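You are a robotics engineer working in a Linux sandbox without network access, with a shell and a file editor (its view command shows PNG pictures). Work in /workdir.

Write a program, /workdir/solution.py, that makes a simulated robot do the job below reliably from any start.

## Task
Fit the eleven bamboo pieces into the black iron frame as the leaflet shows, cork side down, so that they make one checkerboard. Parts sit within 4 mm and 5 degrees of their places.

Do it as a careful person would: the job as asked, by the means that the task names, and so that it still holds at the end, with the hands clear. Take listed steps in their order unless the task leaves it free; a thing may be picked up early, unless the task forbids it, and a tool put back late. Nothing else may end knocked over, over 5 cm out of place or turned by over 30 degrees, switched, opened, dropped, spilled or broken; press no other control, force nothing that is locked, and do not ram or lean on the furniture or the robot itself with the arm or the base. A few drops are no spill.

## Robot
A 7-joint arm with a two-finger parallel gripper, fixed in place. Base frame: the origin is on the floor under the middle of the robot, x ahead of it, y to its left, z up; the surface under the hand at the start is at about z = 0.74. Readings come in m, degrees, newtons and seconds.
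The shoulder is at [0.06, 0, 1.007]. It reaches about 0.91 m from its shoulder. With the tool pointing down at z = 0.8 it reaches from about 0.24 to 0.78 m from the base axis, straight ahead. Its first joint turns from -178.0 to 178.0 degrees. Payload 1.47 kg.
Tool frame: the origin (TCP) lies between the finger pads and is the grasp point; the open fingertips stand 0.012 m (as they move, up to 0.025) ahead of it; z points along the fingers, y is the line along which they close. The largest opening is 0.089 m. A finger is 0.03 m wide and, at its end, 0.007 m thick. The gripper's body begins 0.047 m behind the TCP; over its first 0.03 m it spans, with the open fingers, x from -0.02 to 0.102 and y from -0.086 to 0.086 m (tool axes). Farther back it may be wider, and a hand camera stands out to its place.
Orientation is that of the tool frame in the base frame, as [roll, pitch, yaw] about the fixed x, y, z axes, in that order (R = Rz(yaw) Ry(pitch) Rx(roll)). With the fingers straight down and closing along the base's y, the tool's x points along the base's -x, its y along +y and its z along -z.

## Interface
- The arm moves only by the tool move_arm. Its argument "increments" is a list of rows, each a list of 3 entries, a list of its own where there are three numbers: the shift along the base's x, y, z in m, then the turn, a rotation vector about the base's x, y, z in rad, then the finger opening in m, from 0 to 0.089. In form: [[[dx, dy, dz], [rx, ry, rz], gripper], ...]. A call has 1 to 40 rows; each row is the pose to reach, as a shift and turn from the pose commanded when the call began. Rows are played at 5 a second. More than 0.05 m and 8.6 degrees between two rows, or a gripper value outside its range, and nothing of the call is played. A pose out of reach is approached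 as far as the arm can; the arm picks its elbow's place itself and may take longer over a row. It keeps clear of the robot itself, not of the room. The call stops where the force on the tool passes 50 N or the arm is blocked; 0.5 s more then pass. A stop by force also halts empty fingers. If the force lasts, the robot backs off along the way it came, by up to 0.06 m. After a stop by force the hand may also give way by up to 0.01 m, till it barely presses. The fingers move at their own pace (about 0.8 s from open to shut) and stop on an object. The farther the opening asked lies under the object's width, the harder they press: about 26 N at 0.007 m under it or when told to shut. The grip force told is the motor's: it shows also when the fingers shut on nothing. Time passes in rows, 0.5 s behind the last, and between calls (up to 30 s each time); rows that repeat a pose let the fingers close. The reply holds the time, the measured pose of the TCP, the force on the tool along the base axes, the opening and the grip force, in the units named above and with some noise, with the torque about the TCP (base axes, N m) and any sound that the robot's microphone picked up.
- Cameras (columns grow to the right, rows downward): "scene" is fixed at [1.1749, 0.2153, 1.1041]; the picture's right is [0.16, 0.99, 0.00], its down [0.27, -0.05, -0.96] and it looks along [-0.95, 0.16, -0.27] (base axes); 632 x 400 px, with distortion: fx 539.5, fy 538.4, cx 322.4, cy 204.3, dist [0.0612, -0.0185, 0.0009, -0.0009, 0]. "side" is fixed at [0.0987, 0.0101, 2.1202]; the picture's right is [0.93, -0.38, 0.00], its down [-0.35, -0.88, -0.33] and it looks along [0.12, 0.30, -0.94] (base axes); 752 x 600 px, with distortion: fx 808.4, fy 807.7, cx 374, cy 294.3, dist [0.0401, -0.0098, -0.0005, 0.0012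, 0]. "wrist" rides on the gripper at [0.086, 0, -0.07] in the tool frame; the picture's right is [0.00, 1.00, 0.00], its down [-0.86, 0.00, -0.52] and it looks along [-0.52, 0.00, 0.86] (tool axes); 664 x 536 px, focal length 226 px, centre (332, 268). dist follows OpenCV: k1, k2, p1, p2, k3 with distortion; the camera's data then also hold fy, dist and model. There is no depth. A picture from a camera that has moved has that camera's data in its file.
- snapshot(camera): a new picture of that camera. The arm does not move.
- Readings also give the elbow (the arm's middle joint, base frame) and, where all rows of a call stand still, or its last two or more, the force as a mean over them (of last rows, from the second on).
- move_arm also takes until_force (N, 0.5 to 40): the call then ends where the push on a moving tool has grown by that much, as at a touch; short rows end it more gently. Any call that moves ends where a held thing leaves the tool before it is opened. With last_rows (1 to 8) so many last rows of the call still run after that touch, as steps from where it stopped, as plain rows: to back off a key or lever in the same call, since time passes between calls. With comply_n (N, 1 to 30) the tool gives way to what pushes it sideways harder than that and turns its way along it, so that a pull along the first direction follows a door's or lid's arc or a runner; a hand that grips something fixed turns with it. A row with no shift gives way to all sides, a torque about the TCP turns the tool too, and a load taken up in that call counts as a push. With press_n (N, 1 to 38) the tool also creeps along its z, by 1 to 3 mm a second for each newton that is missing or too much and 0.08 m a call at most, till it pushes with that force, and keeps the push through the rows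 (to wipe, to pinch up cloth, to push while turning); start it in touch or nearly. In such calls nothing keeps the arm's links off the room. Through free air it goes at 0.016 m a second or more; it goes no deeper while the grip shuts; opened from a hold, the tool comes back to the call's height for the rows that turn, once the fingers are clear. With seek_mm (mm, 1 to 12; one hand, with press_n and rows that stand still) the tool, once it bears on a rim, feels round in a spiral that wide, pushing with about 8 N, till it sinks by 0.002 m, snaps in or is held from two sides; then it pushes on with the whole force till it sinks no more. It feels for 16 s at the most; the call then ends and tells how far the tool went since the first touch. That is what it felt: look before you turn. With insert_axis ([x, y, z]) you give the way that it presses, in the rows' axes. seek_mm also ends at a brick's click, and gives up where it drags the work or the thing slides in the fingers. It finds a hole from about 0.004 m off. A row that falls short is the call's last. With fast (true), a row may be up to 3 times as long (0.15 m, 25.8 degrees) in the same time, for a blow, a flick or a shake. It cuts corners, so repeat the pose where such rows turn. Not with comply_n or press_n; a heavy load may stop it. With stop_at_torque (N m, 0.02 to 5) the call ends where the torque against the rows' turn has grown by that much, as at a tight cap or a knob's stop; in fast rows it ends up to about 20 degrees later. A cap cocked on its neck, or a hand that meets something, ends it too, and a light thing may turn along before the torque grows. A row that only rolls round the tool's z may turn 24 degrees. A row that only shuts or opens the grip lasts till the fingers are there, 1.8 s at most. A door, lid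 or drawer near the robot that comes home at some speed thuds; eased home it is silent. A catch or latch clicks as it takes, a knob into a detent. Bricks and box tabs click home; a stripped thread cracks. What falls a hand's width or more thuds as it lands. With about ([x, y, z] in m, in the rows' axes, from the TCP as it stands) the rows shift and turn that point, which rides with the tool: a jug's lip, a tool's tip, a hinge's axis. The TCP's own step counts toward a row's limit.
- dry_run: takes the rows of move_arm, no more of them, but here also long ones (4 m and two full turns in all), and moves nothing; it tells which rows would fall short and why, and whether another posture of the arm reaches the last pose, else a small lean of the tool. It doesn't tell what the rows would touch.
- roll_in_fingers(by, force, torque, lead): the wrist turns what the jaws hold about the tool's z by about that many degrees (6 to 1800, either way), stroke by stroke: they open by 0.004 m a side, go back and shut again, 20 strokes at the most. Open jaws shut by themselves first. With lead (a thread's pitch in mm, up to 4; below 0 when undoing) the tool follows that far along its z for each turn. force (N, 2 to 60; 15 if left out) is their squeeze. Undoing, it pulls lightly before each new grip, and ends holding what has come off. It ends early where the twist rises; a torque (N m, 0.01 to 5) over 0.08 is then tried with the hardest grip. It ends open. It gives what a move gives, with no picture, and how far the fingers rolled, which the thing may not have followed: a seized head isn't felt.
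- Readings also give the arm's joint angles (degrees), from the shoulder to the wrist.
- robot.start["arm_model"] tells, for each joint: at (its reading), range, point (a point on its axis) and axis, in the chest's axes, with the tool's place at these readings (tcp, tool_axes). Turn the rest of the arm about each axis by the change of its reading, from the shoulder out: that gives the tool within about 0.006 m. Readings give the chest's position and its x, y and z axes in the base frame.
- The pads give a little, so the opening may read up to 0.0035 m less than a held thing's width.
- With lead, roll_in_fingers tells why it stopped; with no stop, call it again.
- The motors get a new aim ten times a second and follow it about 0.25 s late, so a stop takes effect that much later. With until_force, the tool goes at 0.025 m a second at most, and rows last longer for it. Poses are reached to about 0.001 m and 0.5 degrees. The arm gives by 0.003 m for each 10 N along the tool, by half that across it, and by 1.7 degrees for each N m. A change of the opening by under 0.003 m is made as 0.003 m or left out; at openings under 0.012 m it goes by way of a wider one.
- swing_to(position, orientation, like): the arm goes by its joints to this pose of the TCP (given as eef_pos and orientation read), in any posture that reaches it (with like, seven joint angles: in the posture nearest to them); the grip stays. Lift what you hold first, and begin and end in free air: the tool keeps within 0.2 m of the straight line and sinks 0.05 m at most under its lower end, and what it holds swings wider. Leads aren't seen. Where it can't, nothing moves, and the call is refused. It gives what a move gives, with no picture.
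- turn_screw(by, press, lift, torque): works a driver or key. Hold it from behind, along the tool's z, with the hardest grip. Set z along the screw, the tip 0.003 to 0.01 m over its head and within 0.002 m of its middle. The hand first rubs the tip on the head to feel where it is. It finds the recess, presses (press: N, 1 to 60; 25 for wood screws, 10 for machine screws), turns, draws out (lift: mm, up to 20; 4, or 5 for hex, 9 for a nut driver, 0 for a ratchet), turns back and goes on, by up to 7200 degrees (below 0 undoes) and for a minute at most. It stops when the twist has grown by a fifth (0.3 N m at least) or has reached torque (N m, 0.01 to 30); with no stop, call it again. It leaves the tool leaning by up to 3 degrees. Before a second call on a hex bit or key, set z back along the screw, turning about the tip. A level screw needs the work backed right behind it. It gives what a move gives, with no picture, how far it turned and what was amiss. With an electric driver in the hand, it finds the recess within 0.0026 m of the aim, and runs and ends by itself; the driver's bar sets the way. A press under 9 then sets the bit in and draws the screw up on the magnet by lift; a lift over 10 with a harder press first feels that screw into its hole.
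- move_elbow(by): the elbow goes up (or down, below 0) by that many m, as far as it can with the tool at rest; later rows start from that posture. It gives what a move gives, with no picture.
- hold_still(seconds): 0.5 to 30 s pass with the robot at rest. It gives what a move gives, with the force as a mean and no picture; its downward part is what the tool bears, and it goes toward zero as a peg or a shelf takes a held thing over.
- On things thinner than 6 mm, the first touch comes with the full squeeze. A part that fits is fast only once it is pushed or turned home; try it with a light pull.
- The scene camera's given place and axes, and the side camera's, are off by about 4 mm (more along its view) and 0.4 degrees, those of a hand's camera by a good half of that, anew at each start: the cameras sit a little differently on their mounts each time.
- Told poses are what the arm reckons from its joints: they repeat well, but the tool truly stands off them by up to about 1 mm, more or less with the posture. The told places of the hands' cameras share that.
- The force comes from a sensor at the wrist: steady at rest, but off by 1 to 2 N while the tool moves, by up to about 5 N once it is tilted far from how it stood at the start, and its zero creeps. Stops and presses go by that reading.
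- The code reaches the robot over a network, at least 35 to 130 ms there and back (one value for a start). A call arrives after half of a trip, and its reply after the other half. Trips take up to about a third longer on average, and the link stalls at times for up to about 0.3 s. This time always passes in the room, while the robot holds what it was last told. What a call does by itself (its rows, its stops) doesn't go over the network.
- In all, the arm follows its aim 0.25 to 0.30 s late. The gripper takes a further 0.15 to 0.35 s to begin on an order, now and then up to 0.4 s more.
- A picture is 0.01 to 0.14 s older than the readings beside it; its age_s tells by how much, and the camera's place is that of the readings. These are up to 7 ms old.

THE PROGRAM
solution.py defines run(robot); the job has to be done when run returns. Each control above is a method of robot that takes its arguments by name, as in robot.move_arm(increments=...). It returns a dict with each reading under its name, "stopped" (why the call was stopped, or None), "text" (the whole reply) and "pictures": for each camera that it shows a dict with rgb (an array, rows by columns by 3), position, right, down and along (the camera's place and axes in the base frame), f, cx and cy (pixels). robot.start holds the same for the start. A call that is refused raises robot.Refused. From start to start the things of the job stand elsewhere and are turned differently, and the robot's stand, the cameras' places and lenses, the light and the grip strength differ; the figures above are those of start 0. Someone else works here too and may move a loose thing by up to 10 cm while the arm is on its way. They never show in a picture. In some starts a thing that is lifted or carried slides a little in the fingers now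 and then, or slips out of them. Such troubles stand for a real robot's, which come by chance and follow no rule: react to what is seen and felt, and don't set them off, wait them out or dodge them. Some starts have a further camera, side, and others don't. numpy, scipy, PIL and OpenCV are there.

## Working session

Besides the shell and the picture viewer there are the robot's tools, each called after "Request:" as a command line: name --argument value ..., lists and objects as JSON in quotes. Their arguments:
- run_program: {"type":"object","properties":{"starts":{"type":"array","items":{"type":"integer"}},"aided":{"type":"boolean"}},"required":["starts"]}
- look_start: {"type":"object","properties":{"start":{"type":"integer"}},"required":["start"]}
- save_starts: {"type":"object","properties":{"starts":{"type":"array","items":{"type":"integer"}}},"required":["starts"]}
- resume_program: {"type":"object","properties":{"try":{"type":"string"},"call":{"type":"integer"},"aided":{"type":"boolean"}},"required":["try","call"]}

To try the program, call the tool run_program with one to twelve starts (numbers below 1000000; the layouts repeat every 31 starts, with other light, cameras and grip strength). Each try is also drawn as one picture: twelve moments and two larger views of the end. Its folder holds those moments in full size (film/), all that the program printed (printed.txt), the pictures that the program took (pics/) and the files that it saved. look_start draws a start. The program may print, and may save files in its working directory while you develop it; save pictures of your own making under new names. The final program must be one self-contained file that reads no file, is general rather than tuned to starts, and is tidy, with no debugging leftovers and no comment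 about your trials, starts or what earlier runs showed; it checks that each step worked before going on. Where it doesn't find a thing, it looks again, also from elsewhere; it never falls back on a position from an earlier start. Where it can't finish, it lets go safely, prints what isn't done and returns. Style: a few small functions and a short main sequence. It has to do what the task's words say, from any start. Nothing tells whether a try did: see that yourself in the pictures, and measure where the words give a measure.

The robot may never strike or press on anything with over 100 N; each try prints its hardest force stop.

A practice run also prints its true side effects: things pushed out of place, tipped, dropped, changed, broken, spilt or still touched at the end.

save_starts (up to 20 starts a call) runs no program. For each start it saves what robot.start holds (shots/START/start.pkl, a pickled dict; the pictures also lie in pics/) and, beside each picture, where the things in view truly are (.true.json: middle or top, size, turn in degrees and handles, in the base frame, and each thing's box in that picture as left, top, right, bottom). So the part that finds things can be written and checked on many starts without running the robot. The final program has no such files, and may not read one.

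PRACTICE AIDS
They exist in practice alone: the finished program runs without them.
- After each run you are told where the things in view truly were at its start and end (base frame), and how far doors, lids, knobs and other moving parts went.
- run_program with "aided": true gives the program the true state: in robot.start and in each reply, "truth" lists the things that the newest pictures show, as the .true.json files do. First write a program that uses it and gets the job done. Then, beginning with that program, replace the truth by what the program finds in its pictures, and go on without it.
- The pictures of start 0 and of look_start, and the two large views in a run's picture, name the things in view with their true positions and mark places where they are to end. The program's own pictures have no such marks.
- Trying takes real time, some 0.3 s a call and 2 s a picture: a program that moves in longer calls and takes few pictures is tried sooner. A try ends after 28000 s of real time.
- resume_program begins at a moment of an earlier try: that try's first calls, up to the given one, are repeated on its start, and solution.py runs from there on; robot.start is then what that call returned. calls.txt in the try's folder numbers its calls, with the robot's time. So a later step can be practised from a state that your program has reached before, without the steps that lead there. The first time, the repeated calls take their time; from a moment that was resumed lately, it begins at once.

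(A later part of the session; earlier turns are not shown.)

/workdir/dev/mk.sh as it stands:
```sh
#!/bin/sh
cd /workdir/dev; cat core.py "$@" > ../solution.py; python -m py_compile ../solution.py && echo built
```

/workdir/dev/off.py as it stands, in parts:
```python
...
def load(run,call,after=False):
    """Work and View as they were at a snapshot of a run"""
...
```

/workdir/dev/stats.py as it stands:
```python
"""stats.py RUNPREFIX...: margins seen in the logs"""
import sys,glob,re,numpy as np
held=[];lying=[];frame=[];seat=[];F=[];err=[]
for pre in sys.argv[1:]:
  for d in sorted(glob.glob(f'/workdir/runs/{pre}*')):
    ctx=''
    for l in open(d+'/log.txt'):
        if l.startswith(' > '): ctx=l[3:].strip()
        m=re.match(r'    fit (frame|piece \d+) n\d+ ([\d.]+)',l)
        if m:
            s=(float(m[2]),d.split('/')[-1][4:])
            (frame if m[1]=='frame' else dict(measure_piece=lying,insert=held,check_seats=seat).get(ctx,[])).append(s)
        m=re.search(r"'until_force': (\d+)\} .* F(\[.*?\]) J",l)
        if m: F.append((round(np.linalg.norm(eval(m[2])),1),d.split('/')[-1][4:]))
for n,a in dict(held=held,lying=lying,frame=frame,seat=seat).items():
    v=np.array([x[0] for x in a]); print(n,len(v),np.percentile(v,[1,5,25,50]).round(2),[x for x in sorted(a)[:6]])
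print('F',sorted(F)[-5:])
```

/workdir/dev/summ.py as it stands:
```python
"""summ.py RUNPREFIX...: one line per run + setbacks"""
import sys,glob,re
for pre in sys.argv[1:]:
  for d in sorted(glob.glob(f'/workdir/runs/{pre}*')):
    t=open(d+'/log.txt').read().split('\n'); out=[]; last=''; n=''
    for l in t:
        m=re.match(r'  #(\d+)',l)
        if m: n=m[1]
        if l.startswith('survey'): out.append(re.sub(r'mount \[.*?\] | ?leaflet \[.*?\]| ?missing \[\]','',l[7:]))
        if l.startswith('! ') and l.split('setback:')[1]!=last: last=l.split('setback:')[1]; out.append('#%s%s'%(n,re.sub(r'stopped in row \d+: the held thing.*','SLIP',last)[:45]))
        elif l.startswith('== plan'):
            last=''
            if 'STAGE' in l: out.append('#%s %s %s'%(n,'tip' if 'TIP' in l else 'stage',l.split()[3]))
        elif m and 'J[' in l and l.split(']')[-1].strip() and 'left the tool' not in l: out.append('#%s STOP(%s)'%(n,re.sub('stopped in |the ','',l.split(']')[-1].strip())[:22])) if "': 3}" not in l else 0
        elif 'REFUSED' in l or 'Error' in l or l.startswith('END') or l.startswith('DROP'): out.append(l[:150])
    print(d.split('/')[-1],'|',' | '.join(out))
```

```bash
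cd /workdir/dev; cut -c1-230 ../runs/024_start60/log.txt | sed -n 71,125p
```

```text
    fit piece 9 n1 0.96 moved [-0.06 0.10 0.03 | -0.02 0.15 0.05] slot [-0.20 -0.20 0.03 | -0.01 0.15 -0.13] vs truth [ 0.5 -0.1  0. ] yaw 0.6 tilt 0 mytilt 0
 > push
  #41 move n7  t602 pos [0.4035, 0.4608, 0.8347] ori [-180.0, -11.8, 90.8] g0.0/19 F[-0.1, -0.6, 0.2] J[50, 24, 2, 112, 12, 36, -48] 
  #42 snapshot
    fit frame n1 0.98 moved [-0.17 -0.01 -0.05 | -0.04 0.02 0.02]  vs truth [ 0.6  0.1 -0.1] yaw -0.3 tilt 0 mytilt 0
    seats 1:-0.3,-0.2,-0.8 2:-0.1,0.6,0.7 3:-0.1,0.6,0.4 4:0.6,0.1,-0.3 5:0.4,0.3,-0.2 6:0.0,-0.3,-0.8 7:-0.5,0.2,-0.5 8:6.6,1.0,0.4 9:-0.2,-0.2,-0.1
  #43 move n23 {'until_force': 5} t608 pos [0.4035, 0.4613, 0.7907] ori [179.9, -11.8, 90.9] g0.0/19 F[-0.2, -0.5, 0.4] J[49, 28, 3, 112, 12, 30, -49] 
  #44 move n11 {'until_force': 6} t611 pos [0.3926, 0.4614, 0.7905] ori [179.9, -11.8, 90.9] g0.0/19 F[0.0, -0.5, 0.1] J[50, 28, 3, 114, 12, 30, -48] 
  #45 move n2  t612 pos [0.3955, 0.4616, 0.7907] ori [179.9, -11.8, 90.9] g0.0/19 F[-0.3, -0.4, 0.6] J[50, 28, 3, 114, 12, 30, -49] 
  #46 move n3  t613 pos [0.3954, 0.4616, 0.8356] ori [179.9, -11.8, 90.9] g0.0/19 F[-0.1, -0.5, 0.4] J[50, 23, 3, 113, 11, 36, -47] 
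 > search
  #47 move n16  t617 pos [0.3951, 0.4216, 0.92] ori [-179.8, 0.0, -18.4] g88.9/0 F[-0.1, -0.3, 0.3] J[69, 16, -20, 106, 6, 59, 66] 
  #48 snapshot
  #49 move n12  t620 pos [0.3283, 0.4091, 0.9197] ori [-180.0, -0.2, 56.9] g88.9/0 F[0.0, -0.5, 0.5] J[66, 6, -9, 118, 1, 56, -1] 
  #50 snapshot
  #51 move n12  t623 pos [0.3124, 0.4765, 0.9202] ori [-179.9, 0.0, 132.1] g88.9/0 F[-0.2, -0.1, 0.4] J[65, 16, -4, 105, 1, 60, -71] 
  #52 snapshot
    stock missing [('piece 8', [0.367, 0.475, 0.758], 0)]
    fit piece 8 n7 0.97 moved [1.60 -0.24 0.22 | 0.42 0.36 -3.95]  vs truth [-0.1 -0.3  0.1] yaw -0.2 tilt 0 mytilt 1
    fit piece 8 n1 0.53 moved [-0.16 -0.40 0.00 | -0.00 -0.00 0.05]  vs truth [-0.3 -0.7 -8. ] yaw -0.1 tilt 0 mytilt 0
== plan piece 10 cost 2.3 width 20 grip [10.  8. 33.]: r0.68 az44 turn46 lean-0 -> r0.58 az55 turn36 lean-0 SLOT (2.1s)
  #53 move n10  t631 pos [0.554, 0.4697, 0.817] ori [179.9, 0.2, 90.1] g36.0/0 F[0.1, -0.5, 0.2] J[51, 53, -12, 64, 10, 65, -51] 
 > measure_piece
  #54 snapshot
    fit piece 10 n2 0.92 moved [-0.13 0.00 0.05 | -0.00 -0.00 -0.30]  vs truth [ 0.1 -0.2  0.1] yaw -0.2 tilt 0 mytilt 0
 > take
  #55 move n2  t632 pos [0.5534, 0.4705, 0.7938] ori [179.9, 0.2, 89.7] g36.0/0 F[0.0, -0.1, 0.1] J[50, 55, -12, 64, 10, 62, -51] 
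  #56 move n11 {'until_force': 5} t635 pos [0.5531, 0.4707, 0.7734] ori [179.9, 0.1, 89.7] g36.0/0 F[0.3, -0.8, 0.4] J[50, 56, -11, 65, 10, 60, -51] 
  #57 move n3  t637 pos [0.5531, 0.4707, 0.7736] ori [179.9, 0.2, 89.7] g20.5/20 F[0.4, -0.5, 0.7] J[50, 56, -11, 65, 10, 60, -51] 
  #58 move n3  t638 pos [0.5537, 0.4701, 0.8231] ori [180.0, 0.2, 89.7] g20.5/19 F[0.1, -0.3, 0.2] J[50, 52, -11, 63, 10, 65, -50] 
 > insert
  #59 move n6  t640 pos [0.396, 0.4729, 0.8243] ori [-179.9, -0.2, 90.8] g20.5/20 F[0.3, -0.4, 0.1] J[65, 31, -12, 100, 8, 50, -41] 
  #60 snapshot
    fit piece 10 n1 0.93 moved [0.15 0.18 -0.52 | 0.23 0.01 -0.00]  vs truth [-0.3  0.   0.2] yaw -0.2 tilt 0 mytilt 0
    fit frame n1 0.98 moved [0.06 0.12 -0.19 | -0.01 -0.01 -0.05]  vs truth [ 0.7  0.1 -0.2] yaw -0.3 tilt 0 mytilt 0
    seats 1:-0.3,-0.1,-0.6 2:-0.3,0.6,0.3 3:-0.1,0.7,0.4 4:0.6,0.2,-0.3 5:0.4,0.4,-0.3 6:0.1,-0.3,-0.8 7:-0.4,0.2,-0.5 8:1.6,-0.2,-4.0 9:-0.1,-0.4,-0.1
    way in [2.00 -4.00 0.00 | 0.00 0.00 0.75]
  #61 move n3  t641 pos [0.3993, 0.4695, 0.8054] ori [-180.0, -0.3, 91.2] g20.5/20 F[0.2, -0.3, 0.4] J[64, 32, -11, 101, 8, 47, -42] 
  #62 move n3  t643 pos [0.3991, 0.4687, 0.8058] ori [-179.9, 0.4, 91.1] g20.5/19 F[0.0, -0.2, 0.2] J[64, 32, -11, 101, 8, 48, -42] 
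  #63 move n3  t644 pos [0.3988, 0.4689, 0.8058] ori [180.0, 0.4, 91.5] g20.5/19 F[-0.2, -0.2, -0.2] J[66, 33, -13, 101, 9, 48, -43] 
  #64 move n3  t645 pos [0.3984, 0.4687, 0.8054] ori [180.0, 0.4, 91.5] g20.5/19 F[-0.3, -0.5, 0.1] J[66, 33, -13, 101, 9, 48, -43] 
  #65 move n10 {'until_force': 10} t648 pos [0.3981, 0.469, 0.795] ori [180.0, 0.4, 91.5] g20.5/19 F[0.2, -0.4, 0.2] J[65, 34, -13, 101, 9, 47, -43] 
  #66 move n3  t649 pos [0.3963, 0.4731, 0.7959] ori [180.0, 0.4, 90.7] g20.5/20 F[0.0, -0.3, 0.3] J[66, 34, -13, 100, 10, 47, -42] 
  #67 move n1 {'until_force': 6} t650 pos [0.3966, 0.4731, 0.7936] ori [-179.9, 0.4, 90.7] g20.5/19 F[-0.1, -0.3, 0.3] J[66, 34, -13, 100, 10, 47, -42] 
  #68 move n3  t652 pos [0.3966, 0.473, 0.7945] ori [180.0, 0.4, 90.2] g28.4/0 F[-0.4, -0.2, 0.1] J[66, 34, -13, 100, 10, 47, -42] 
  #69 move n2  t653 pos [0.3965, 0.4725, 0.8292] ori [-179.9, 0.4, 90.2] g28.4/0 F[-0.1, -0.1, 0.3] J[66, 31, -13, 99, 8, 51, -41] 
  #70 snapshot
 > check_seats
    fit frame n1 0.93 moved [-0.04 -0.23 -0.17 | -0.02 0.03 0.05]  vs truth [ 0.7 -0.2 -0.2] yaw -0.3 tilt 0 mytilt 0
    seats 1:-0.2,-0.1,-0.4 2:-0.3,0.6,0.2 3:-0.1,0.6,0.3 4:0.6,0.2,-0.1 5:0.6,0.5,-0.0 6:0.1,-0.3,-0.7 7:-0.4,0.2,-0.6 8:0.8,-0.0,-3.9 9:-0.1,-0.5,-0.0 10:0.3,0.5,0.4
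    fit piece 10 n1 0.90 moved [0.06 0.10 -0.16 | 0.31 0.11 0.31] slot [0.40 0.60 -0.16 | 0.31 0.11 0.71] vs truth [-0.3  0.1 -0.3] yaw -0.6 tilt 0 mytilt 0
== plan piece 11 cost 2.2 width 42 grip [-0. -4. 32.]: r0.45 az54 turn113 lean-0 -> r0.59 az51 turn39 lean-0 SLOT (2.0s)
  #71 move n12  t658 pos [0.3246, 0.3623, 0.8166] ori [179.7, -0.2, 167.6] g57.6/0 F[0.0, -0.3, 0.5] J[54, 10, 0, 133, 0, 38, -114] 
 > measure_piece
  #72 snapshot
```

```bash
cd /workdir/dev; cp core.py core_v8.py; ./mk.sh trailer.py stress3.py
```

```text
built
```

Request:
run_program --starts '[124,149,151,152,153,154]' --aided true

```text
start 124: the program ran to its end; ended at 618 s after 345 calls; force stops 0; side effects: none; picture: runs/025_start124/film.png
truly, at the start (base frame, m): iron frame middle [0.294, 0.52, 0.749], turned -1.0 degrees; long bamboo piece middle [0.137, 0.344, 0.75], turned -122.0 degrees; square bamboo piece middle [0.214, 0.284, 0.75], turned 126.0 degrees; corner bamboo piece middle [0.346, 0.301, 0.75], turned -33.0 degrees; hooked bamboo piece middle [0.481, 0.332, 0.75], turned -168.0 degrees; stepped bamboo piece middle [0.455, 0.547, 0.75], turned 9.0 degrees; tee bamboo piece middle [0.139, 0.512, 0.75], turned -83.0 degrees; notched bamboo piece middle [0.535, 0.466, 0.75], turned 12.0 degrees; thick bamboo piece middle [0.135, 0.591, 0.75], turned 173.0 degrees; zigzag bamboo piece middle [0.006, 0.577, 0.75], turned -66.0 degrees; angle bamboo piece middle [0.584, 0.377, 0.75], turned -162.0 degrees; crooked bamboo piece middle [0.047, 0.376, 0.75], turned 73.0 degrees
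truly, at the end (base frame, m): iron frame middle [0.294, 0.52, 0.749], turned -1.0 degrees; long bamboo piece middle [0.25, 0.446, 0.758], turned -1.0 degrees; square bamboo piece middle [0.292, 0.478, 0.758], turned 179.0 degrees; corner bamboo piece middle [0.23, 0.499, 0.758], turned -1.0 degrees; hooked bamboo piece middle [0.313, 0.467, 0.758], turned -1.0 degrees; stepped bamboo piece middle [0.23, 0.53, 0.758], turned -1.0 degrees; tee bamboo piece middle [0.357, 0.508, 0.758], turned 0.0 degrees; notched bamboo piece middle [0.346, 0.539, 0.758], turned -1.0 degrees; thick bamboo piece middle [0.356, 0.466, 0.758], turned -1.0 degrees; zigzag bamboo piece middle [0.262, 0.53, 0.758], turned 0.0 degrees; angle bamboo piece middle [0.24, 0.488, 0.758], turned 0.0 degrees; crooked bamboo piece middle [0.304, 0.53, 0.758], turned 179.0 degrees; leaflet middle [0.31, 0.737, 0.873], turned 0.0 degrees; corn holder middle [-0.066, 0.47, 0.749], turned 160.0 degrees; corn holder middle [-0.107, 0.566, 0.749], turned -165.0 degrees; half corn cob middle [-0.11, 0.328, 0.762], turned -10.0 degrees
All eleven pieces sit in the frame.
calls 345 seated 11 cpu 64

start 149: the program ran to its end; ended at 570 s after 339 calls; force stops 0; side effects: none; picture: runs/025_start149/film.png
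truly, at the start (base frame, m): iron frame middle [0.41, 0.565, 0.749], turned 0.0 degrees; long bamboo piece middle [0.217, 0.529, 0.75], turned -151.0 degrees; square bamboo piece middle [0.596, 0.567, 0.75], turned 29.0 degrees; corner bamboo piece middle [0.448, 0.352, 0.75], turned 111.0 degrees; hooked bamboo piece middle [0.362, 0.415, 0.75], turned -65.0 degrees; stepped bamboo piece middle [0.652, 0.335, 0.75], turned -114.0 degrees; tee bamboo piece middle [0.258, 0.625, 0.75], turned 67.0 degrees; notched bamboo piece middle [0.557, 0.398, 0.75], turned 179.0 degrees; thick bamboo piece middle [0.135, 0.653, 0.75], turned -6.0 degrees; zigzag bamboo piece middle [0.115, 0.514, 0.75], turned -84.0 degrees; angle bamboo piece middle [0.648, 0.431, 0.75], turned 96.0 degrees; crooked bamboo piece middle [0.175, 0.36, 0.75], turned 162.0 degrees; corn holder middle [0.034, 0.52, 0.749], turned 160.0 degrees; half corn cob middle [-0.01, 0.378, 0.762], turned -10.0 degrees; leaflet middle [0.41, 0.787, 0.873], turned 0.0 degrees
truly, at the end (base frame, m): iron frame middle [0.41, 0.565, 0.749], turned 0.0 degrees; long bamboo piece middle [0.367, 0.49, 0.758], turned 0.0 degrees; square bamboo piece middle [0.409, 0.523, 0.758], turned -180.0 degrees; corner bamboo piece middle [0.347, 0.543, 0.758], turned 0.0 degrees; hooked bamboo piece middle [0.431, 0.512, 0.758], turned 0.0 degrees; stepped bamboo piece middle [0.347, 0.575, 0.758], turned 0.0 degrees; tee bamboo piece middle [0.473, 0.554, 0.758], turned 0.0 degrees; notched bamboo piece middle [0.462, 0.585, 0.758], turned 0.0 degrees; thick bamboo piece middle [0.473, 0.513, 0.758], turned 0.0 degrees; zigzag bamboo piece middle [0.379, 0.575, 0.758], turned 0.0 degrees; angle bamboo piece middle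 [0.357, 0.533, 0.758], turned 0.0 degrees; crooked bamboo piece middle [0.421, 0.575, 0.758], turned -180.0 degrees; leaflet middle [0.41, 0.787, 0.873], turned 0.0 degrees; corn holder middle [0.034, 0.52, 0.749], turned 160.0 degrees; corn holder middle [-0.007, 0.616, 0.749], turned -165.0 degrees; half corn cob middle [-0.01, 0.378, 0.762], turned -10.0 degrees
All eleven pieces sit in the frame.
calls 339 seated 11 cpu 57

start 151: the program ran to its end; ended at 679 s after 374 calls; force stops 0; side effects: none; picture: runs/025_start151/film.png
truly, at the start (base frame, m): iron frame middle [0.41, 0.565, 0.749], turned 0.0 degrees; long bamboo piece middle [0.435, 0.441, 0.75], turned -177.0 degrees; square bamboo piece middle [0.601, 0.348, 0.75], turned -33.0 degrees; corner bamboo piece middle [0.508, 0.329, 0.75], turned -174.0 degrees; hooked bamboo piece middle [0.318, 0.419, 0.75], turned 93.0 degrees; stepped bamboo piece middle [0.422, 0.372, 0.75], turned 178.0 degrees; tee bamboo piece middle [0.15, 0.759, 0.75], turned 22.0 degrees; notched bamboo piece middle [0.58, 0.578, 0.75], turned 147.0 degrees; thick bamboo piece middle [0.223, 0.5, 0.75], turned -172.0 degrees; zigzag bamboo piece middle [0.13, 0.557, 0.75], turned 172.0 degrees; angle bamboo piece middle [0.575, 0.448, 0.75], turned 96.0 degrees; crooked bamboo piece middle [0.134, 0.366, 0.75], turned 110.0 degrees; half corn cob middle [-0.01, 0.378, 0.762], turned -10.0 degrees; corn holder middle [0.034, 0.52, 0.749], turned 160.0 degrees; corn holder middle [-0.053, 0.504, 0.749], turned 120.0 degrees
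truly, at the end (base frame, m): iron frame middle [0.41, 0.565, 0.749], turned 0.0 degrees; long bamboo piece middle [0.368, 0.491, 0.758], turned 0.0 degrees; square bamboo piece middle [0.41, 0.523, 0.758], turned 0.0 degrees; corner bamboo piece middle [0.347, 0.543, 0.758], turned 0.0 degrees; hooked bamboo piece middle [0.43, 0.512, 0.758], turned -1.0 degrees; stepped bamboo piece middle [0.347, 0.574, 0.758], turned 0.0 degrees; tee bamboo piece middle [0.473, 0.553, 0.758], turned 0.0 degrees; notched bamboo piece middle [0.463, 0.585, 0.758], turned 0.0 degrees; thick bamboo piece middle [0.472, 0.511, 0.758], turned -1.0 degrees; zigzag bamboo piece middle [0.379, 0.575, 0.758], turned 0.0 degrees; angle bamboo piece middle [0.358, 0.533, 0.758], turned 0.0 degrees; crooked bamboo piece middle [0.421, 0.575, 0.758], turned -180.0 degrees; leaflet middle [0.418, 0.78, 0.873], turned 2.0 degrees; corn holder middle [0.034, 0.52, 0.749], turned 160.0 degrees; corn holder middle [-0.007, 0.616, 0.749], turned -165.0 degrees; half corn cob middle [-0.01, 0.378, 0.762], turned -10.0 degrees
All eleven pieces sit in the frame.
calls 374 seated 11 cpu 70

start 152: the program ran to its end; ended at 609 s after 348 calls; force stops 0; side effects: none; picture: runs/025_start152/film.png
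truly, at the start (base frame, m): iron frame middle [0.411, 0.5, 0.749], turned 0.0 degrees; long bamboo piece middle [0.382, 0.322, 0.75], turned -108.0 degrees; square bamboo piece middle [0.64, 0.489, 0.75], turned 1.0 degrees; corner bamboo piece middle [0.631, 0.299, 0.75], turned 72.0 degrees; hooked bamboo piece middle [0.251, 0.403, 0.75], turned -112.0 degrees; stepped bamboo piece middle [0.501, 0.34, 0.75], turned 174.0 degrees; tee bamboo piece middle [0.234, 0.557, 0.75], turned -74.0 degrees; notched bamboo piece middle [0.574, 0.577, 0.75], turned 75.0 degrees; thick bamboo piece middle [0.121, 0.366, 0.75], turned 13.0 degrees; zigzag bamboo piece middle [0.157, 0.477, 0.75], turned 175.0 degrees; angle bamboo piece middle [0.613, 0.391, 0.75], turned -52.0 degrees; crooked bamboo piece middle [0.111, 0.593, 0.75], turned -76.0 degrees; corn holder middle [0.034, 0.47, 0.749], turned 160.0 degrees; corn holder middle [-0.053, 0.454, 0.749], turned 120.0 degrees; corn holder middle [-0.007, 0.566, 0.749], turned -165.0 degrees; half corn cob middle [-0.01, 0.328, 0.762], turned -10.0 degrees
truly, at the end (base frame, m): iron frame middle [0.411, 0.5, 0.749], turned 0.0 degrees; long bamboo piece middle [0.371, 0.426, 0.758], turned 1.0 degrees; square bamboo piece middle [0.41, 0.457, 0.758], turned -179.0 degrees; corner bamboo piece middle [0.348, 0.478, 0.758], turned 1.0 degrees; hooked bamboo piece middle [0.433, 0.447, 0.758], turned 0.0 degrees; stepped bamboo piece middle [0.348, 0.509, 0.758], turned 0.0 degrees; tee bamboo piece middle [0.474, 0.489, 0.758], turned 0.0 degrees; notched bamboo piece middle [0.464, 0.52, 0.758], turned 1.0 degrees; thick bamboo piece middle [0.474, 0.447, 0.758], turned 0.0 degrees; zigzag bamboo piece middle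 [0.38, 0.51, 0.758], turned 1.0 degrees; angle bamboo piece middle [0.358, 0.468, 0.758], turned 1.0 degrees; crooked bamboo piece middle [0.422, 0.51, 0.758], turned 1.0 degrees; leaflet middle [0.41, 0.737, 0.873], turned 0.0 degrees; corn holder middle [0.034, 0.47, 0.749], turned 160.0 degrees; corn holder middle [-0.007, 0.566, 0.749], turned -165.0 degrees; half corn cob middle [-0.01, 0.328, 0.762], turned -10.0 degrees
All eleven pieces sit in the frame.
calls 348 seated 11 cpu 59

start 153: the program ran to its end; ended at 694 s after 387 calls; force stops 0; side effects: none; picture: runs/025_start153/film.png
truly, at the start (base frame, m): iron frame middle [0.364, 0.518, 0.749], turned 1.0 degrees; long bamboo piece middle [0.482, 0.318, 0.75], turned -146.0 degrees; square bamboo piece middle [0.51, 0.581, 0.75], turned 168.0 degrees; corner bamboo piece middle [0.139, 0.346, 0.75], turned 48.0 degrees; hooked bamboo piece middle [0.185, 0.429, 0.75], turned 11.0 degrees; stepped bamboo piece middle [0.525, 0.496, 0.75], turned -73.0 degrees; tee bamboo piece middle [0.2, 0.568, 0.75], turned -155.0 degrees; notched bamboo piece middle [0.586, 0.578, 0.75], turned -124.0 degrees; thick bamboo piece middle [0.32, 0.363, 0.75], turned 77.0 degrees; zigzag bamboo piece middle [0.048, 0.582, 0.75], turned -136.0 degrees; angle bamboo piece middle [0.593, 0.346, 0.75], turned 98.0 degrees; crooked bamboo piece middle [0.088, 0.46, 0.75], turned 119.0 degrees; corn holder middle [-0.103, 0.454, 0.749], turned 120.0 degrees; half corn cob middle [-0.06, 0.328, 0.762], turned -10.0 degrees; corn holder middle [-0.016, 0.47, 0.749], turned 160.0 degrees; corn holder middle [-0.057, 0.566, 0.749], turned -165.0 degrees
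truly, at the end (base frame, m): iron frame middle [0.364, 0.518, 0.749], turned 1.0 degrees; long bamboo piece middle [0.324, 0.443, 0.758], turned 1.0 degrees; square bamboo piece middle [0.365, 0.476, 0.758], turned -179.0 degrees; corner bamboo piece middle [0.301, 0.495, 0.758], turned 0.0 degrees; hooked bamboo piece middle [0.386, 0.465, 0.758], turned 1.0 degrees; stepped bamboo piece middle [0.301, 0.527, 0.758], turned 0.0 degrees; tee bamboo piece middle [0.428, 0.508, 0.758], turned 1.0 degrees; notched bamboo piece middle [0.417, 0.539, 0.758], turned 0.0 degrees; thick bamboo piece middle [0.429, 0.465, 0.758], turned 0.0 degrees; zigzag bamboo piece middle [0.333, 0.527, 0.758], turned 1.0 degrees; angle bamboo piece middle [0.313, 0.485, 0.758], turned 1.0 degrees; crooked bamboo piece middle [0.375, 0.528, 0.758], turned -179.0 degrees; leaflet middle [0.36, 0.737, 0.873], turned 0.0 degrees; corn holder middle [-0.016, 0.47, 0.749], turned 160.0 degrees; corn holder middle [-0.057, 0.566, 0.749], turned -165.0 degrees; half corn cob middle [-0.06, 0.328, 0.762], turned -10.0 degrees
All eleven pieces sit in the frame.
calls 387 seated 11 cpu 73

start 154: the program ran to its end; ended at 727 s after 391 calls; force stops 0; side effects: none; picture: runs/025_start154/film.png
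truly, at the start (base frame, m): iron frame middle [0.412, 0.521, 0.749], turned -1.0 degrees; long bamboo piece middle [0.643, 0.485, 0.75], turned 149.0 degrees; square bamboo piece middle [0.311, 0.374, 0.75], turned 138.0 degrees; corner bamboo piece middle [0.25, 0.301, 0.75], turned 69.0 degrees; hooked bamboo piece middle [0.218, 0.573, 0.75], turned 70.0 degrees; stepped bamboo piece middle [0.674, 0.3, 0.75], turned -81.0 degrees; tee bamboo piece middle [0.14, 0.339, 0.75], turned -179.0 degrees; notched bamboo piece middle [0.548, 0.534, 0.75], turned 89.0 degrees; thick bamboo piece middle [0.442, 0.354, 0.75], turned -76.0 degrees; zigzag bamboo piece middle [0.124, 0.483, 0.75], turned -14.0 degrees; angle bamboo piece middle [0.609, 0.382, 0.75], turned -63.0 degrees; crooked bamboo piece middle [0.226, 0.386, 0.75], turned 173.0 degrees; corn holder middle [0.034, 0.47, 0.749], turned 160.0 degrees; half corn cob middle [-0.01, 0.328, 0.762], turned -10.0 degrees; corn holder middle [-0.053, 0.454, 0.749], turned 120.0 degrees; corn holder middle [-0.007, 0.566, 0.749], turned -165.0 degrees
truly, at the end (base frame, m): iron frame middle [0.412, 0.521, 0.749], turned -1.0 degrees; long bamboo piece middle [0.368, 0.448, 0.758], turned -1.0 degrees; square bamboo piece middle [0.411, 0.479, 0.758], turned 179.0 degrees; corner bamboo piece middle [0.349, 0.501, 0.758], turned -2.0 degrees; hooked bamboo piece middle [0.432, 0.468, 0.758], turned -1.0 degrees; stepped bamboo piece middle [0.35, 0.532, 0.758], turned -2.0 degrees; tee bamboo piece middle [0.476, 0.508, 0.758], turned -1.0 degrees; notched bamboo piece middle [0.465, 0.54, 0.758], turned -1.0 degrees; thick bamboo piece middle [0.475, 0.466, 0.758], turned -1.0 degrees; zigzag bamboo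 piece middle [0.382, 0.531, 0.758], turned -1.0 degrees; angle bamboo piece middle [0.36, 0.49, 0.758], turned -2.0 degrees; crooked bamboo piece middle [0.423, 0.531, 0.758], turned 179.0 degrees; leaflet middle [0.41, 0.738, 0.873], turned 0.0 degrees; corn holder middle [0.034, 0.47, 0.749], turned 160.0 degrees; corn holder middle [-0.007, 0.566, 0.749], turned -165.0 degrees; half corn cob middle [-0.01, 0.328, 0.762], turned -10.0 degrees
All eleven pieces sit in the frame.
calls 391 seated 11 cpu 95
```

```bash
cd /workdir/dev; cat moved.py; python moved.py 025_start151; python summ.py 025 | cut -c1-200 | head -80
```

```text
"""moved.py RUNPREFIX...: when things other than the handled piece moved, by the truth"""
import sys,glob,pickle,numpy as np
for pre in sys.argv[1:]:
  for d in sorted(glob.glob(f'/workdir/runs/{pre}*')):
    L=pickle.load(open(d+'/looks.pkl','rb')); last={}; out=[]
    for c in sorted(L):
        for n,t in L[c]['truth'].items():
            if 'bamboo' in n: continue
            p=np.r_[t['centre'],t['yaw']]
            if n in last and (np.linalg.norm(p[:3]-last[n][1][:3])>.0025 or abs(p[3]-last[n][1][3])>1.5) and n!='corn holder':
                out.append('%s #%d-%d %s'%(n,last[n][0],c,np.round((p-last[n][1])*(1000,1000,1000,1))))
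                last[n]=(c,p)
            elif n not in last: last[n]=(c,p)
            else: last[n]=(c,last[n][1])
    print(d.split('/')[-1],'; '.join(out))
025_start151 
025_start124 |  | DROP frame belief [-42.50 -46.75 0.00 | 0.00 0.00 6.65] | DROP beside [2.34 1.88 0.00 | 0.00 0.00 -1.10] | #67 SLIP | DROP beside [1.69 5.76 0.00 | 0.00 0.00 1.43] | #125 SLIP | DROP
025_start149 |  | DROP beside [-4.22 4.27 0.00 | 0.00 0.00 0.61] | #62 SLIP | DROP frame belief [6.06 -31.51 0.00 | 0.00 0.00 -5.58] | DROP beside [5.96 -0.70 0.00 | 0.00 0.00 -0.53] | #85 SLIP | DROP
025_start151 |  | #68 stage 4 | DROP frame belief [10.58 -42.19 0.00 | 0.00 0.00 -2.27] | #94 STOP(row 9: force on tool c) | DROP frame belief [15.00 -87.81 0.00 | 0.00 0.00 14.32] | #97 stage 5 | DRO
025_start152 |  | #16 piece 1 is not where it was | DROP frame belief [-43.72 -28.34 0.00 | 0.00 0.00 -2.70] | DROP frame belief [-65.10 -47.26 0.00 | 0.00 0.00 15.02] | DROP frame belief [-45.61 -41.
025_start153 |  | DROP beside [-1.70 -1.06 0.00 | 0.00 0.00 -3.28] | #66 SLIP | DROP frame belief [-34.24 -66.47 0.00 | 0.00 0.00 1.77] | DROP frame belief [88.22 -9.44 0.00 | 0.00 0.00 12.31] | DROP 
025_start154 |  | DROP frame belief [-61.55 -56.82 0.00 | 0.00 0.00 13.80] | DROP frame belief [26.16 -75.91 0.00 | 0.00 0.00 -12.41] | DROP beside [-3.02 -9.53 0.00 | 0.00 0.00 3.88] | #104 SLIP | DR
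```

```bash
cd /workdir/dev; python - <<'EOF'
import pickle, numpy as np
L=pickle.load(open('/workdir/runs/025_start151/looks.pkl','rb'))
prev=None
for c in sorted(L):
    t=L[c]['truth'].get('leaflet')
    cur=None if t is None else (tuple(t['centre']),t['yaw'])
    if cur!=prev: print(c,cur, None if L[c]['leaflet'] is None else np.round(L[c]['leaflet'][:3,3],3))
    prev=cur
EOF
grep -n "survey\|== plan\|resting place" ../runs/025_start151/log.txt | cut -c1-170 | head -50
```

```text
5 ((0.418, 0.78, 0.873), 2.0) None
16:survey mount [-0.20 -1.21 -0.60 | -0.13 -0.17 0.10] leaflet [0.423 0.685 4.   ] missing []
17:== plan piece 1 cost 0.0 width 42 grip [-0. -3. 32.]: r0.52 az46 turn-137 lean0 -> r0.64 az63 turn27 lean-0 SLOT (0.5s)
47:== plan piece 2 cost 0.8 width 42 grip [ 28. -11.  32.]: r0.57 az86 turn-94 lean0 -> r0.66 az58 turn122 lean-0 SLOT (0.8s)
78:== plan piece 3 cost 0.5 width 21 grip [ 28. -21.  33.]: r0.34 az79 turn31 lean-0 -> r0.68 az55 turn125 lean-0 SLOT (1.5s)
111:== plan piece 4 cost 3.0 width 62 grip [ 0.  8. 31.]: r0.77 az48 turn9 lean22 -> r0.72 az56 turn-146 lean22 STAGE (1.7s)
122:    resting place [0.53  0.411 0.74 ] hand [ 0.62 40.79  0.77 29.21 22.   -0.  ] 1.5s
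128:== plan piece 4 cost 1.7 width 42 grip [12. -0. 34.]: r0.62 az42 turn-62 lean-8 -> r0.72 az55 turn125 lean-8 SLOT (1.3s)
165:== plan piece 5 cost 8.0 width 62 grip [-21.  -0.  31.]: r0.75 az85 turn129 lean-22 -> r0.62 az50 turn145 lean-22 STAGE (1.9s)
176:    resting place [0.173 0.612 0.74 ] hand [  0.61  80.78   0.77 139.22 -22.    -0.  ] 1.9s
186:== plan piece 5 cost 1.8 width 20 grip [-10. -25.  36.]: r0.60 az78 turn-128 lean16 -> r0.59 az43 turn-137 lean16 SLOT (1.8s)
191:== plan piece 5 cost 1.8 width 20 grip [-10. -25.  36.]: r0.60 az79 turn-140 lean16 -> r0.59 az43 turn-137 lean16 SLOT (1.8s)
213:    resting place [0.535 0.409 0.74 ] hand [   0.6    39.56    0.78 -129.56   15.76    0.  ] 1.4s
221:== plan piece 5 cost 2.2 width 42 grip [-0. -3. 32.]: r0.62 az41 turn49 lean-0 -> r0.69 az53 turn37 lean0 SLOT (1.3s)
277:== plan piece 6 cost 2.1 width 42 grip [ -0. -22.  35.]: r0.57 az38 turn-122 lean16 -> r0.60 az61 turn29 lean16 SLOT (1.4s)
314:== plan piece 7 cost 2.5 width 20 grip [21.  8. 33.]: r0.69 az43 turn144 lean-0 -> r0.63 az59 turn31 lean-0 SLOT (2.2s)
349:== plan piece 7 cost 2.7 width 20 grip [21.  8. 33.]: r0.60 az58 turn35 lean41 -> r0.63 az59 turn30 lean-0 SLOT (2.2s)
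405:== plan piece 8 cost 2.2 width 42 grip [ 0.  0. 32.]: r0.64 az33 turn-66 lean0 -> r0.63 az56 turn-56 lean-0 SLOT (1.8s)
448:== plan piece 8 cost 3.7 width 42 grip [-15.  -0.  37.]: r0.62 az56 turn126 lean24 -> r0.62 az57 turn123 lean-8 SLOT (1.7s)
484:== plan piece 9 cost 2.2 width 20 grip [ 0.  0. 36.]: r0.58 az50 turn133 lean0 -> r0.58 az58 turn-58 lean0 SLOT (2.3s)
522:== plan piece 9 cost 4.4 width 84 grip [ -0. -17.  24.]: r0.58 az57 turn32 lean-31 -> r0.57 az57 turn33 lean8 SLOT (2.0s)
556:== plan piece 10 cost 2.3 width 20 grip [11.  7. 33.]: r0.50 az60 turn-56 lean-0 -> r0.64 az54 turn-144 lean0 SLOT (2.3s)
593:== plan piece 11 cost 2.2 width 42 grip [ 0. -5. 32.]: r0.53 az72 turn26 lean0 -> r0.65 az51 turn-141 lean0 SLOT (1.9s)
```

```bash
cd /workdir/dev; python - <<'EOF'
import json,glob
for f in sorted(glob.glob('/workdir/shots/27/**/*.true.json',recursive=True)):
    d=json.load(open(f)); d=d if isinstance(d,list) else d.get('things',d)
    print(f,[ (t['centre'],t['yaw']) for t in d if t['name']=='leaflet'])
EOF
sed -n 1,16p ../runs/025_start151/log.txt | cut -c1-170; python stats.py 025 | tail -12
```

```text
/workdir/shots/27/pics/000_scene.true.json []
/workdir/shots/27/pics/000_side.true.json []
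/workdir/shots/27/pics/000_wrist.true.json []
  #1 move n4  t2 pos [0.247, 0.3534, 1.0742] ori [-180.0, 0.0, -179.9] g88.7/0 F[0.2, 0.2, 0.3] J[63, -15, -1, 115, 0, 80, -118] 
  #2 move n0  t3 pos [0.2469, 0.3533, 1.0745] ori [-180.0, 0.0, -179.9] g88.7/0 F[0.1, 0.0, 0.3] J[63, -15, -1, 115, 0, 80, -118] 
  #3 swin n0  t6 pos [0.2468, 0.3535, 1.0745] ori [-180.0, 0.0, 62.1] g88.7/0 F[-0.4, 0.2, -0.3] J[61, -15, 1, 115, 0, 80, 0] 
  #4 move n5  t7 pos [0.33, 0.4207, 1.0209] ori [-179.9, -25.1, 57.5] g88.7/0 F[0.0, 0.1, 0.6] J[58, -12, -1, 130, 0, 37, 0] 
  #5 snapshot
    fit frame n1 0.97 moved [-0.11 0.80 0.00 | 0.00 -0.00 -0.27]  vs truth [ 0.7 -1.2  0. ] yaw 0.1 tilt 0 mytilt 0
  #6 move n10  t10 pos [0.5502, 0.2721, 1.0199] ori [-179.9, -24.9, 29.0] g88.7/0 F[0.4, -0.3, 0.6] J[42, -1, -13, 118, 0, 38, 0] 
  #7 snapshot
  #8 move n15  t14 pos [0.4431, 0.3215, 1.0196] ori [179.8, 0.0, 129.9] g88.7/0 F[0.0, 0.0, -0.6] J[44, 4, -5, 104, 0, 72, -90] 
  #9 snapshot
  #10 move n21  t19 pos [0.1968, 0.4805, 1.0198] ori [179.7, -0.2, -16.0] g88.7/0 F[0.2, 0.2, 0.1] J[65, 4, 10, 103, -1, 73, 91] 
  #11 snapshot
  #12 move n15  t23 pos [0.1086, 0.5579, 1.0204] ori [-179.8, -24.9, 84.9] g88.7/0 F[0.0, -0.1, 0.2] J[67, -1, 18, 118, 1, 38, -1] 
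  #13 snapshot
    stock missing []
survey mount [-0.20 -1.21 -0.60 | -0.13 -0.17 0.10] leaflet [0.423 0.685 4.   ] missing []
held 99 [0.82 0.88 0.94 0.95] [(0.8, 'start153'), (0.82, 'start154'), (0.86, 'start149'), (0.86, 'start154'), (0.88, 'start152'), (0.88, 'start154')]
lying 104 [0.45 0.52 0.93 0.94] [(0.12, 'start152'), (0.45, 'start154'), (0.45, 'start154'), (0.48, 'start154'), (0.48, 'start154'), (0.52, 'start154')]
frame 189 [0.07 0.13 0.94 0.97] [(0.02, 'start153'), (0.05, 'start151'), (0.07, 'start124'), (0.07, 'start152'), (0.08, 'start124'), (0.08, 'start151')]
seat 122 [0.87 0.91 0.94 0.95] [(0.86, 'start124'), (0.87, 'start154'), (0.88, 'start149'), (0.9, 'start153'), (0.91, 'start124'), (0.91, 'start149')]
F [(np.float64(2.1), 'start151'), (np.float64(2.1), 'start153'), (np.float64(5.4), 'start154'), (np.float64(5.7), 'start124'), (np.float64(6.1), 'start154')]
```

```bash
cd /workdir/dev; python summ.py 025_start154 | cut -c1-1500; grep -n "fit piece\|setback\|== plan\|DROP\|stock" ../runs/025_start154/log.txt | awk '/0\.[45][0-9] moved/ {print; c=3; next} c>0 {print; c--}' | cut -c1-190 | head -40
```

```text
025_start154 |  | DROP frame belief [-61.55 -56.82 0.00 | 0.00 0.00 13.80] | DROP frame belief [26.16 -75.91 0.00 | 0.00 0.00 -12.41] | DROP beside [-3.02 -9.53 0.00 | 0.00 0.00 3.88] | #104 SLIP | DROP beside [2.52 -3.10 0.00 | 0.00 0.00 2.85] | #129 SLIP | DROP frame belief [-0.02 -66.31 0.00 | 0.00 0.00 -5.72] | DROP beside [0.37 1.97 0.00 | 0.00 0.00 2.99] | #178 SLIP | DROP beside [-1.08 -3.85 0.00 | 0.00 0.00 2.29] | #253 SLIP | #261 stage 10 | #264 piece 10 is not where it was | #281 piece 10 is not where it was | #291 piece 10 is not where it was | #301 piece 10 is not where it was | #311 piece 10 is not where it was | #321 piece 10 is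 not where it was | #332 stage 10 | #335 piece 10 is not where it was | #343 tip 10 | #348 the fingers did not close on piece 10 | #350 tip 10 | #353 piece 10 is not where it was | END seated 11
190:    fit piece 5 n1 0.44 moved [2.51 -4.45 -0.00 | 0.00 0.00 0.64]  vs truth [  2.6  -4.  -17. ] yaw -0.0 tilt 33 mytilt 0
191:== plan piece 5 cost 2.7 width 21 grip [-10. -23.  39.]: r0.61 az48 turn39 lean9 -> r0.63 az50 turn39 lean-16 SLOT (1.6s)
195:    fit piece 5 n2 0.96 moved [-0.24 0.12 -0.11 | 0.14 0.09 0.21]  vs truth [-0.5  0.5  0.9] yaw -0.4 tilt 33 mytilt 33
204:    fit piece 5 n1 0.96 moved [0.55 -0.77 -0.51 | -0.26 0.01 -0.03]  vs truth [-0.   0.4  0.5] yaw 0.5 tilt 0 mytilt 0
232:    fit piece 5 n1 0.52 moved [0.35 0.71 0.00 | 0.00 0.00 -0.22]  vs truth [ 0.9  1.3 -8. ] yaw -0.5 tilt 0 mytilt 0
249:    stock missing [('piece 5', [0.475, 0.506, 0.758], 0)]
250:    fit piece 5 n7 0.96 moved [0.16 -1.48 -0.26 | -0.09 0.36 -0.15]  vs truth [0.  0.8 0.4] yaw 0.7 tilt 0 mytilt 0
251:    fit piece 5 n1 0.50 moved [0.30 0.38 0.00 | 0.00 0.00 -0.55]  vs truth [ 0.3  1.2 -8. ] yaw 0.1 tilt 0 mytilt 0
252:== plan piece 6 cost 2.1 width 42 grip [ -0. -22.  35.]: r0.36 az54 turn105 lean16 -> r0.56 az59 turn30 lean16 SLOT (1.5s)
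256:    fit piece 6 n2 0.94 moved [-0.20 0.16 0.02 | -0.00 -0.00 0.11]  vs truth [ 0.3 -0.   0. ] yaw 0.5 tilt 0 mytilt 0
265:    fit piece 6 n1 0.94 moved [0.10 0.12 -0.27 | 0.31 -0.00 0.01]  vs truth [-0.5  0.5 -0.5] yaw -0.1 tilt 0 mytilt 0
323:    fit piece 7 n1 0.50 moved [-0.35 -0.80 0.00 | -0.00 -0.00 1.19]  vs truth [-0.6 -0.9 -8. ] yaw 0.8 tilt 0 mytilt 0
324:== plan piece 8 cost 2.2 width 42 grip [ 0.  0. 32.]: r0.45 az56 turn-98 lean0 -> r0.59 az54 turn-55 lean0 SLOT (2.0s)
329:    fit piece 8 n2 0.93 moved [-0.59 0.37 0.02 | -0.00 -0.00 0.22]  vs truth [-0.7  0.8  0. ] yaw -0.1 tilt 0 mytilt 0
338:    fit piece 8 n1 0.96 moved [0.56 -0.39 -0.01 | -0.01 -0.18 -0.02]  vs truth [-0.8  0.8  0.6] yaw -0.2 tilt 0 mytilt 0
447:    fit piece 10 n2 0.45 moved [-3.00 -13.23 0.68 | -0.34 -0.34 11.20]  vs truth [-191.4  205.     6.6] yaw 42.5 tilt 35 mytilt 4
448:! measure_piece setback: piece 10 is not where it was
449:! next_step setback: piece 10 is not where it was
460:    stock missing [('piece 10', [0.435, 0.46, 0.777], 35)]
472:    fit piece 10 n1 0.43 moved [-2.06 -2.76 0.00 | 0.00 -0.00 -1.04]  vs truth [ -3.   -2.4 -27. ] yaw -1.3 tilt 35 mytilt 0
473:== plan piece 10 cost 2.8 width 20 grip [-18. -21.  33.]: r0.58 az50 turn-52 lean-34 -> r0.57 az52 turn-53 lean0 SLOT (2.0s)
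477:    fit piece 10 n2 0.52 moved [-0.35 -0.11 0.11 | 0.41 -0.11 0.01]  vs truth [-0.3  0.2  0.3] yaw 0.0 tilt 35 mytilt 34
478:! measure_piece setback: piece 10 is not where it was
479:! next_step setback: piece 10 is not where it was
490:    stock missing [('piece 10', [0.435, 0.46, 0.777], 35)]
497:    fit piece 10 n2 0.56 moved [-0.15 -0.12 -0.55 | 0.36 0.00 0.33]  vs truth [-0.1 -0.1  0. ] yaw 0.3 tilt 35 mytilt 35
498:! measure_piece setback: piece 10 is not where it was
499:! next_step setback: piece 10 is not where it was
510:    stock missing [('piece 10', [0.435, 0.46, 0.777], 35)]
537:    fit piece 10 n2 0.48 moved [0.20 0.31 0.69 | 0.25 -0.10 -0.23]  vs truth [0.2 0.4 0.2] yaw -0.2 tilt 35 mytilt 32
538:! measure_piece setback: piece 10 is not where it was
539:! next_step setback: piece 10 is not where it was
550:    stock missing [('piece 10', [0.435, 0.46, 0.777], 35)]
557:    fit piece 10 n2 0.48 moved [-0.48 -0.04 -0.11 | -0.10 0.15 -0.36]  vs truth [-0.6  0.2 -0.4] yaw 0.1 tilt 35 mytilt 33
558:! measure_piece setback: piece 10 is not where it was
559:! next_step setback: piece 10 is not where it was
573:    stock missing [('piece 10', [0.435, 0.46, 0.777], 35)]
581:    fit piece 10 n2 0.45 moved [-2.40 -11.83 0.71 | -0.40 -0.70 20.16]  vs truth [-197.1  215.5    2.7] yaw 47.3 tilt 35 mytilt 11
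582:! measure_piece setback: piece 10 is not where it was
583:! next_step setback: piece 10 is not where it was
```

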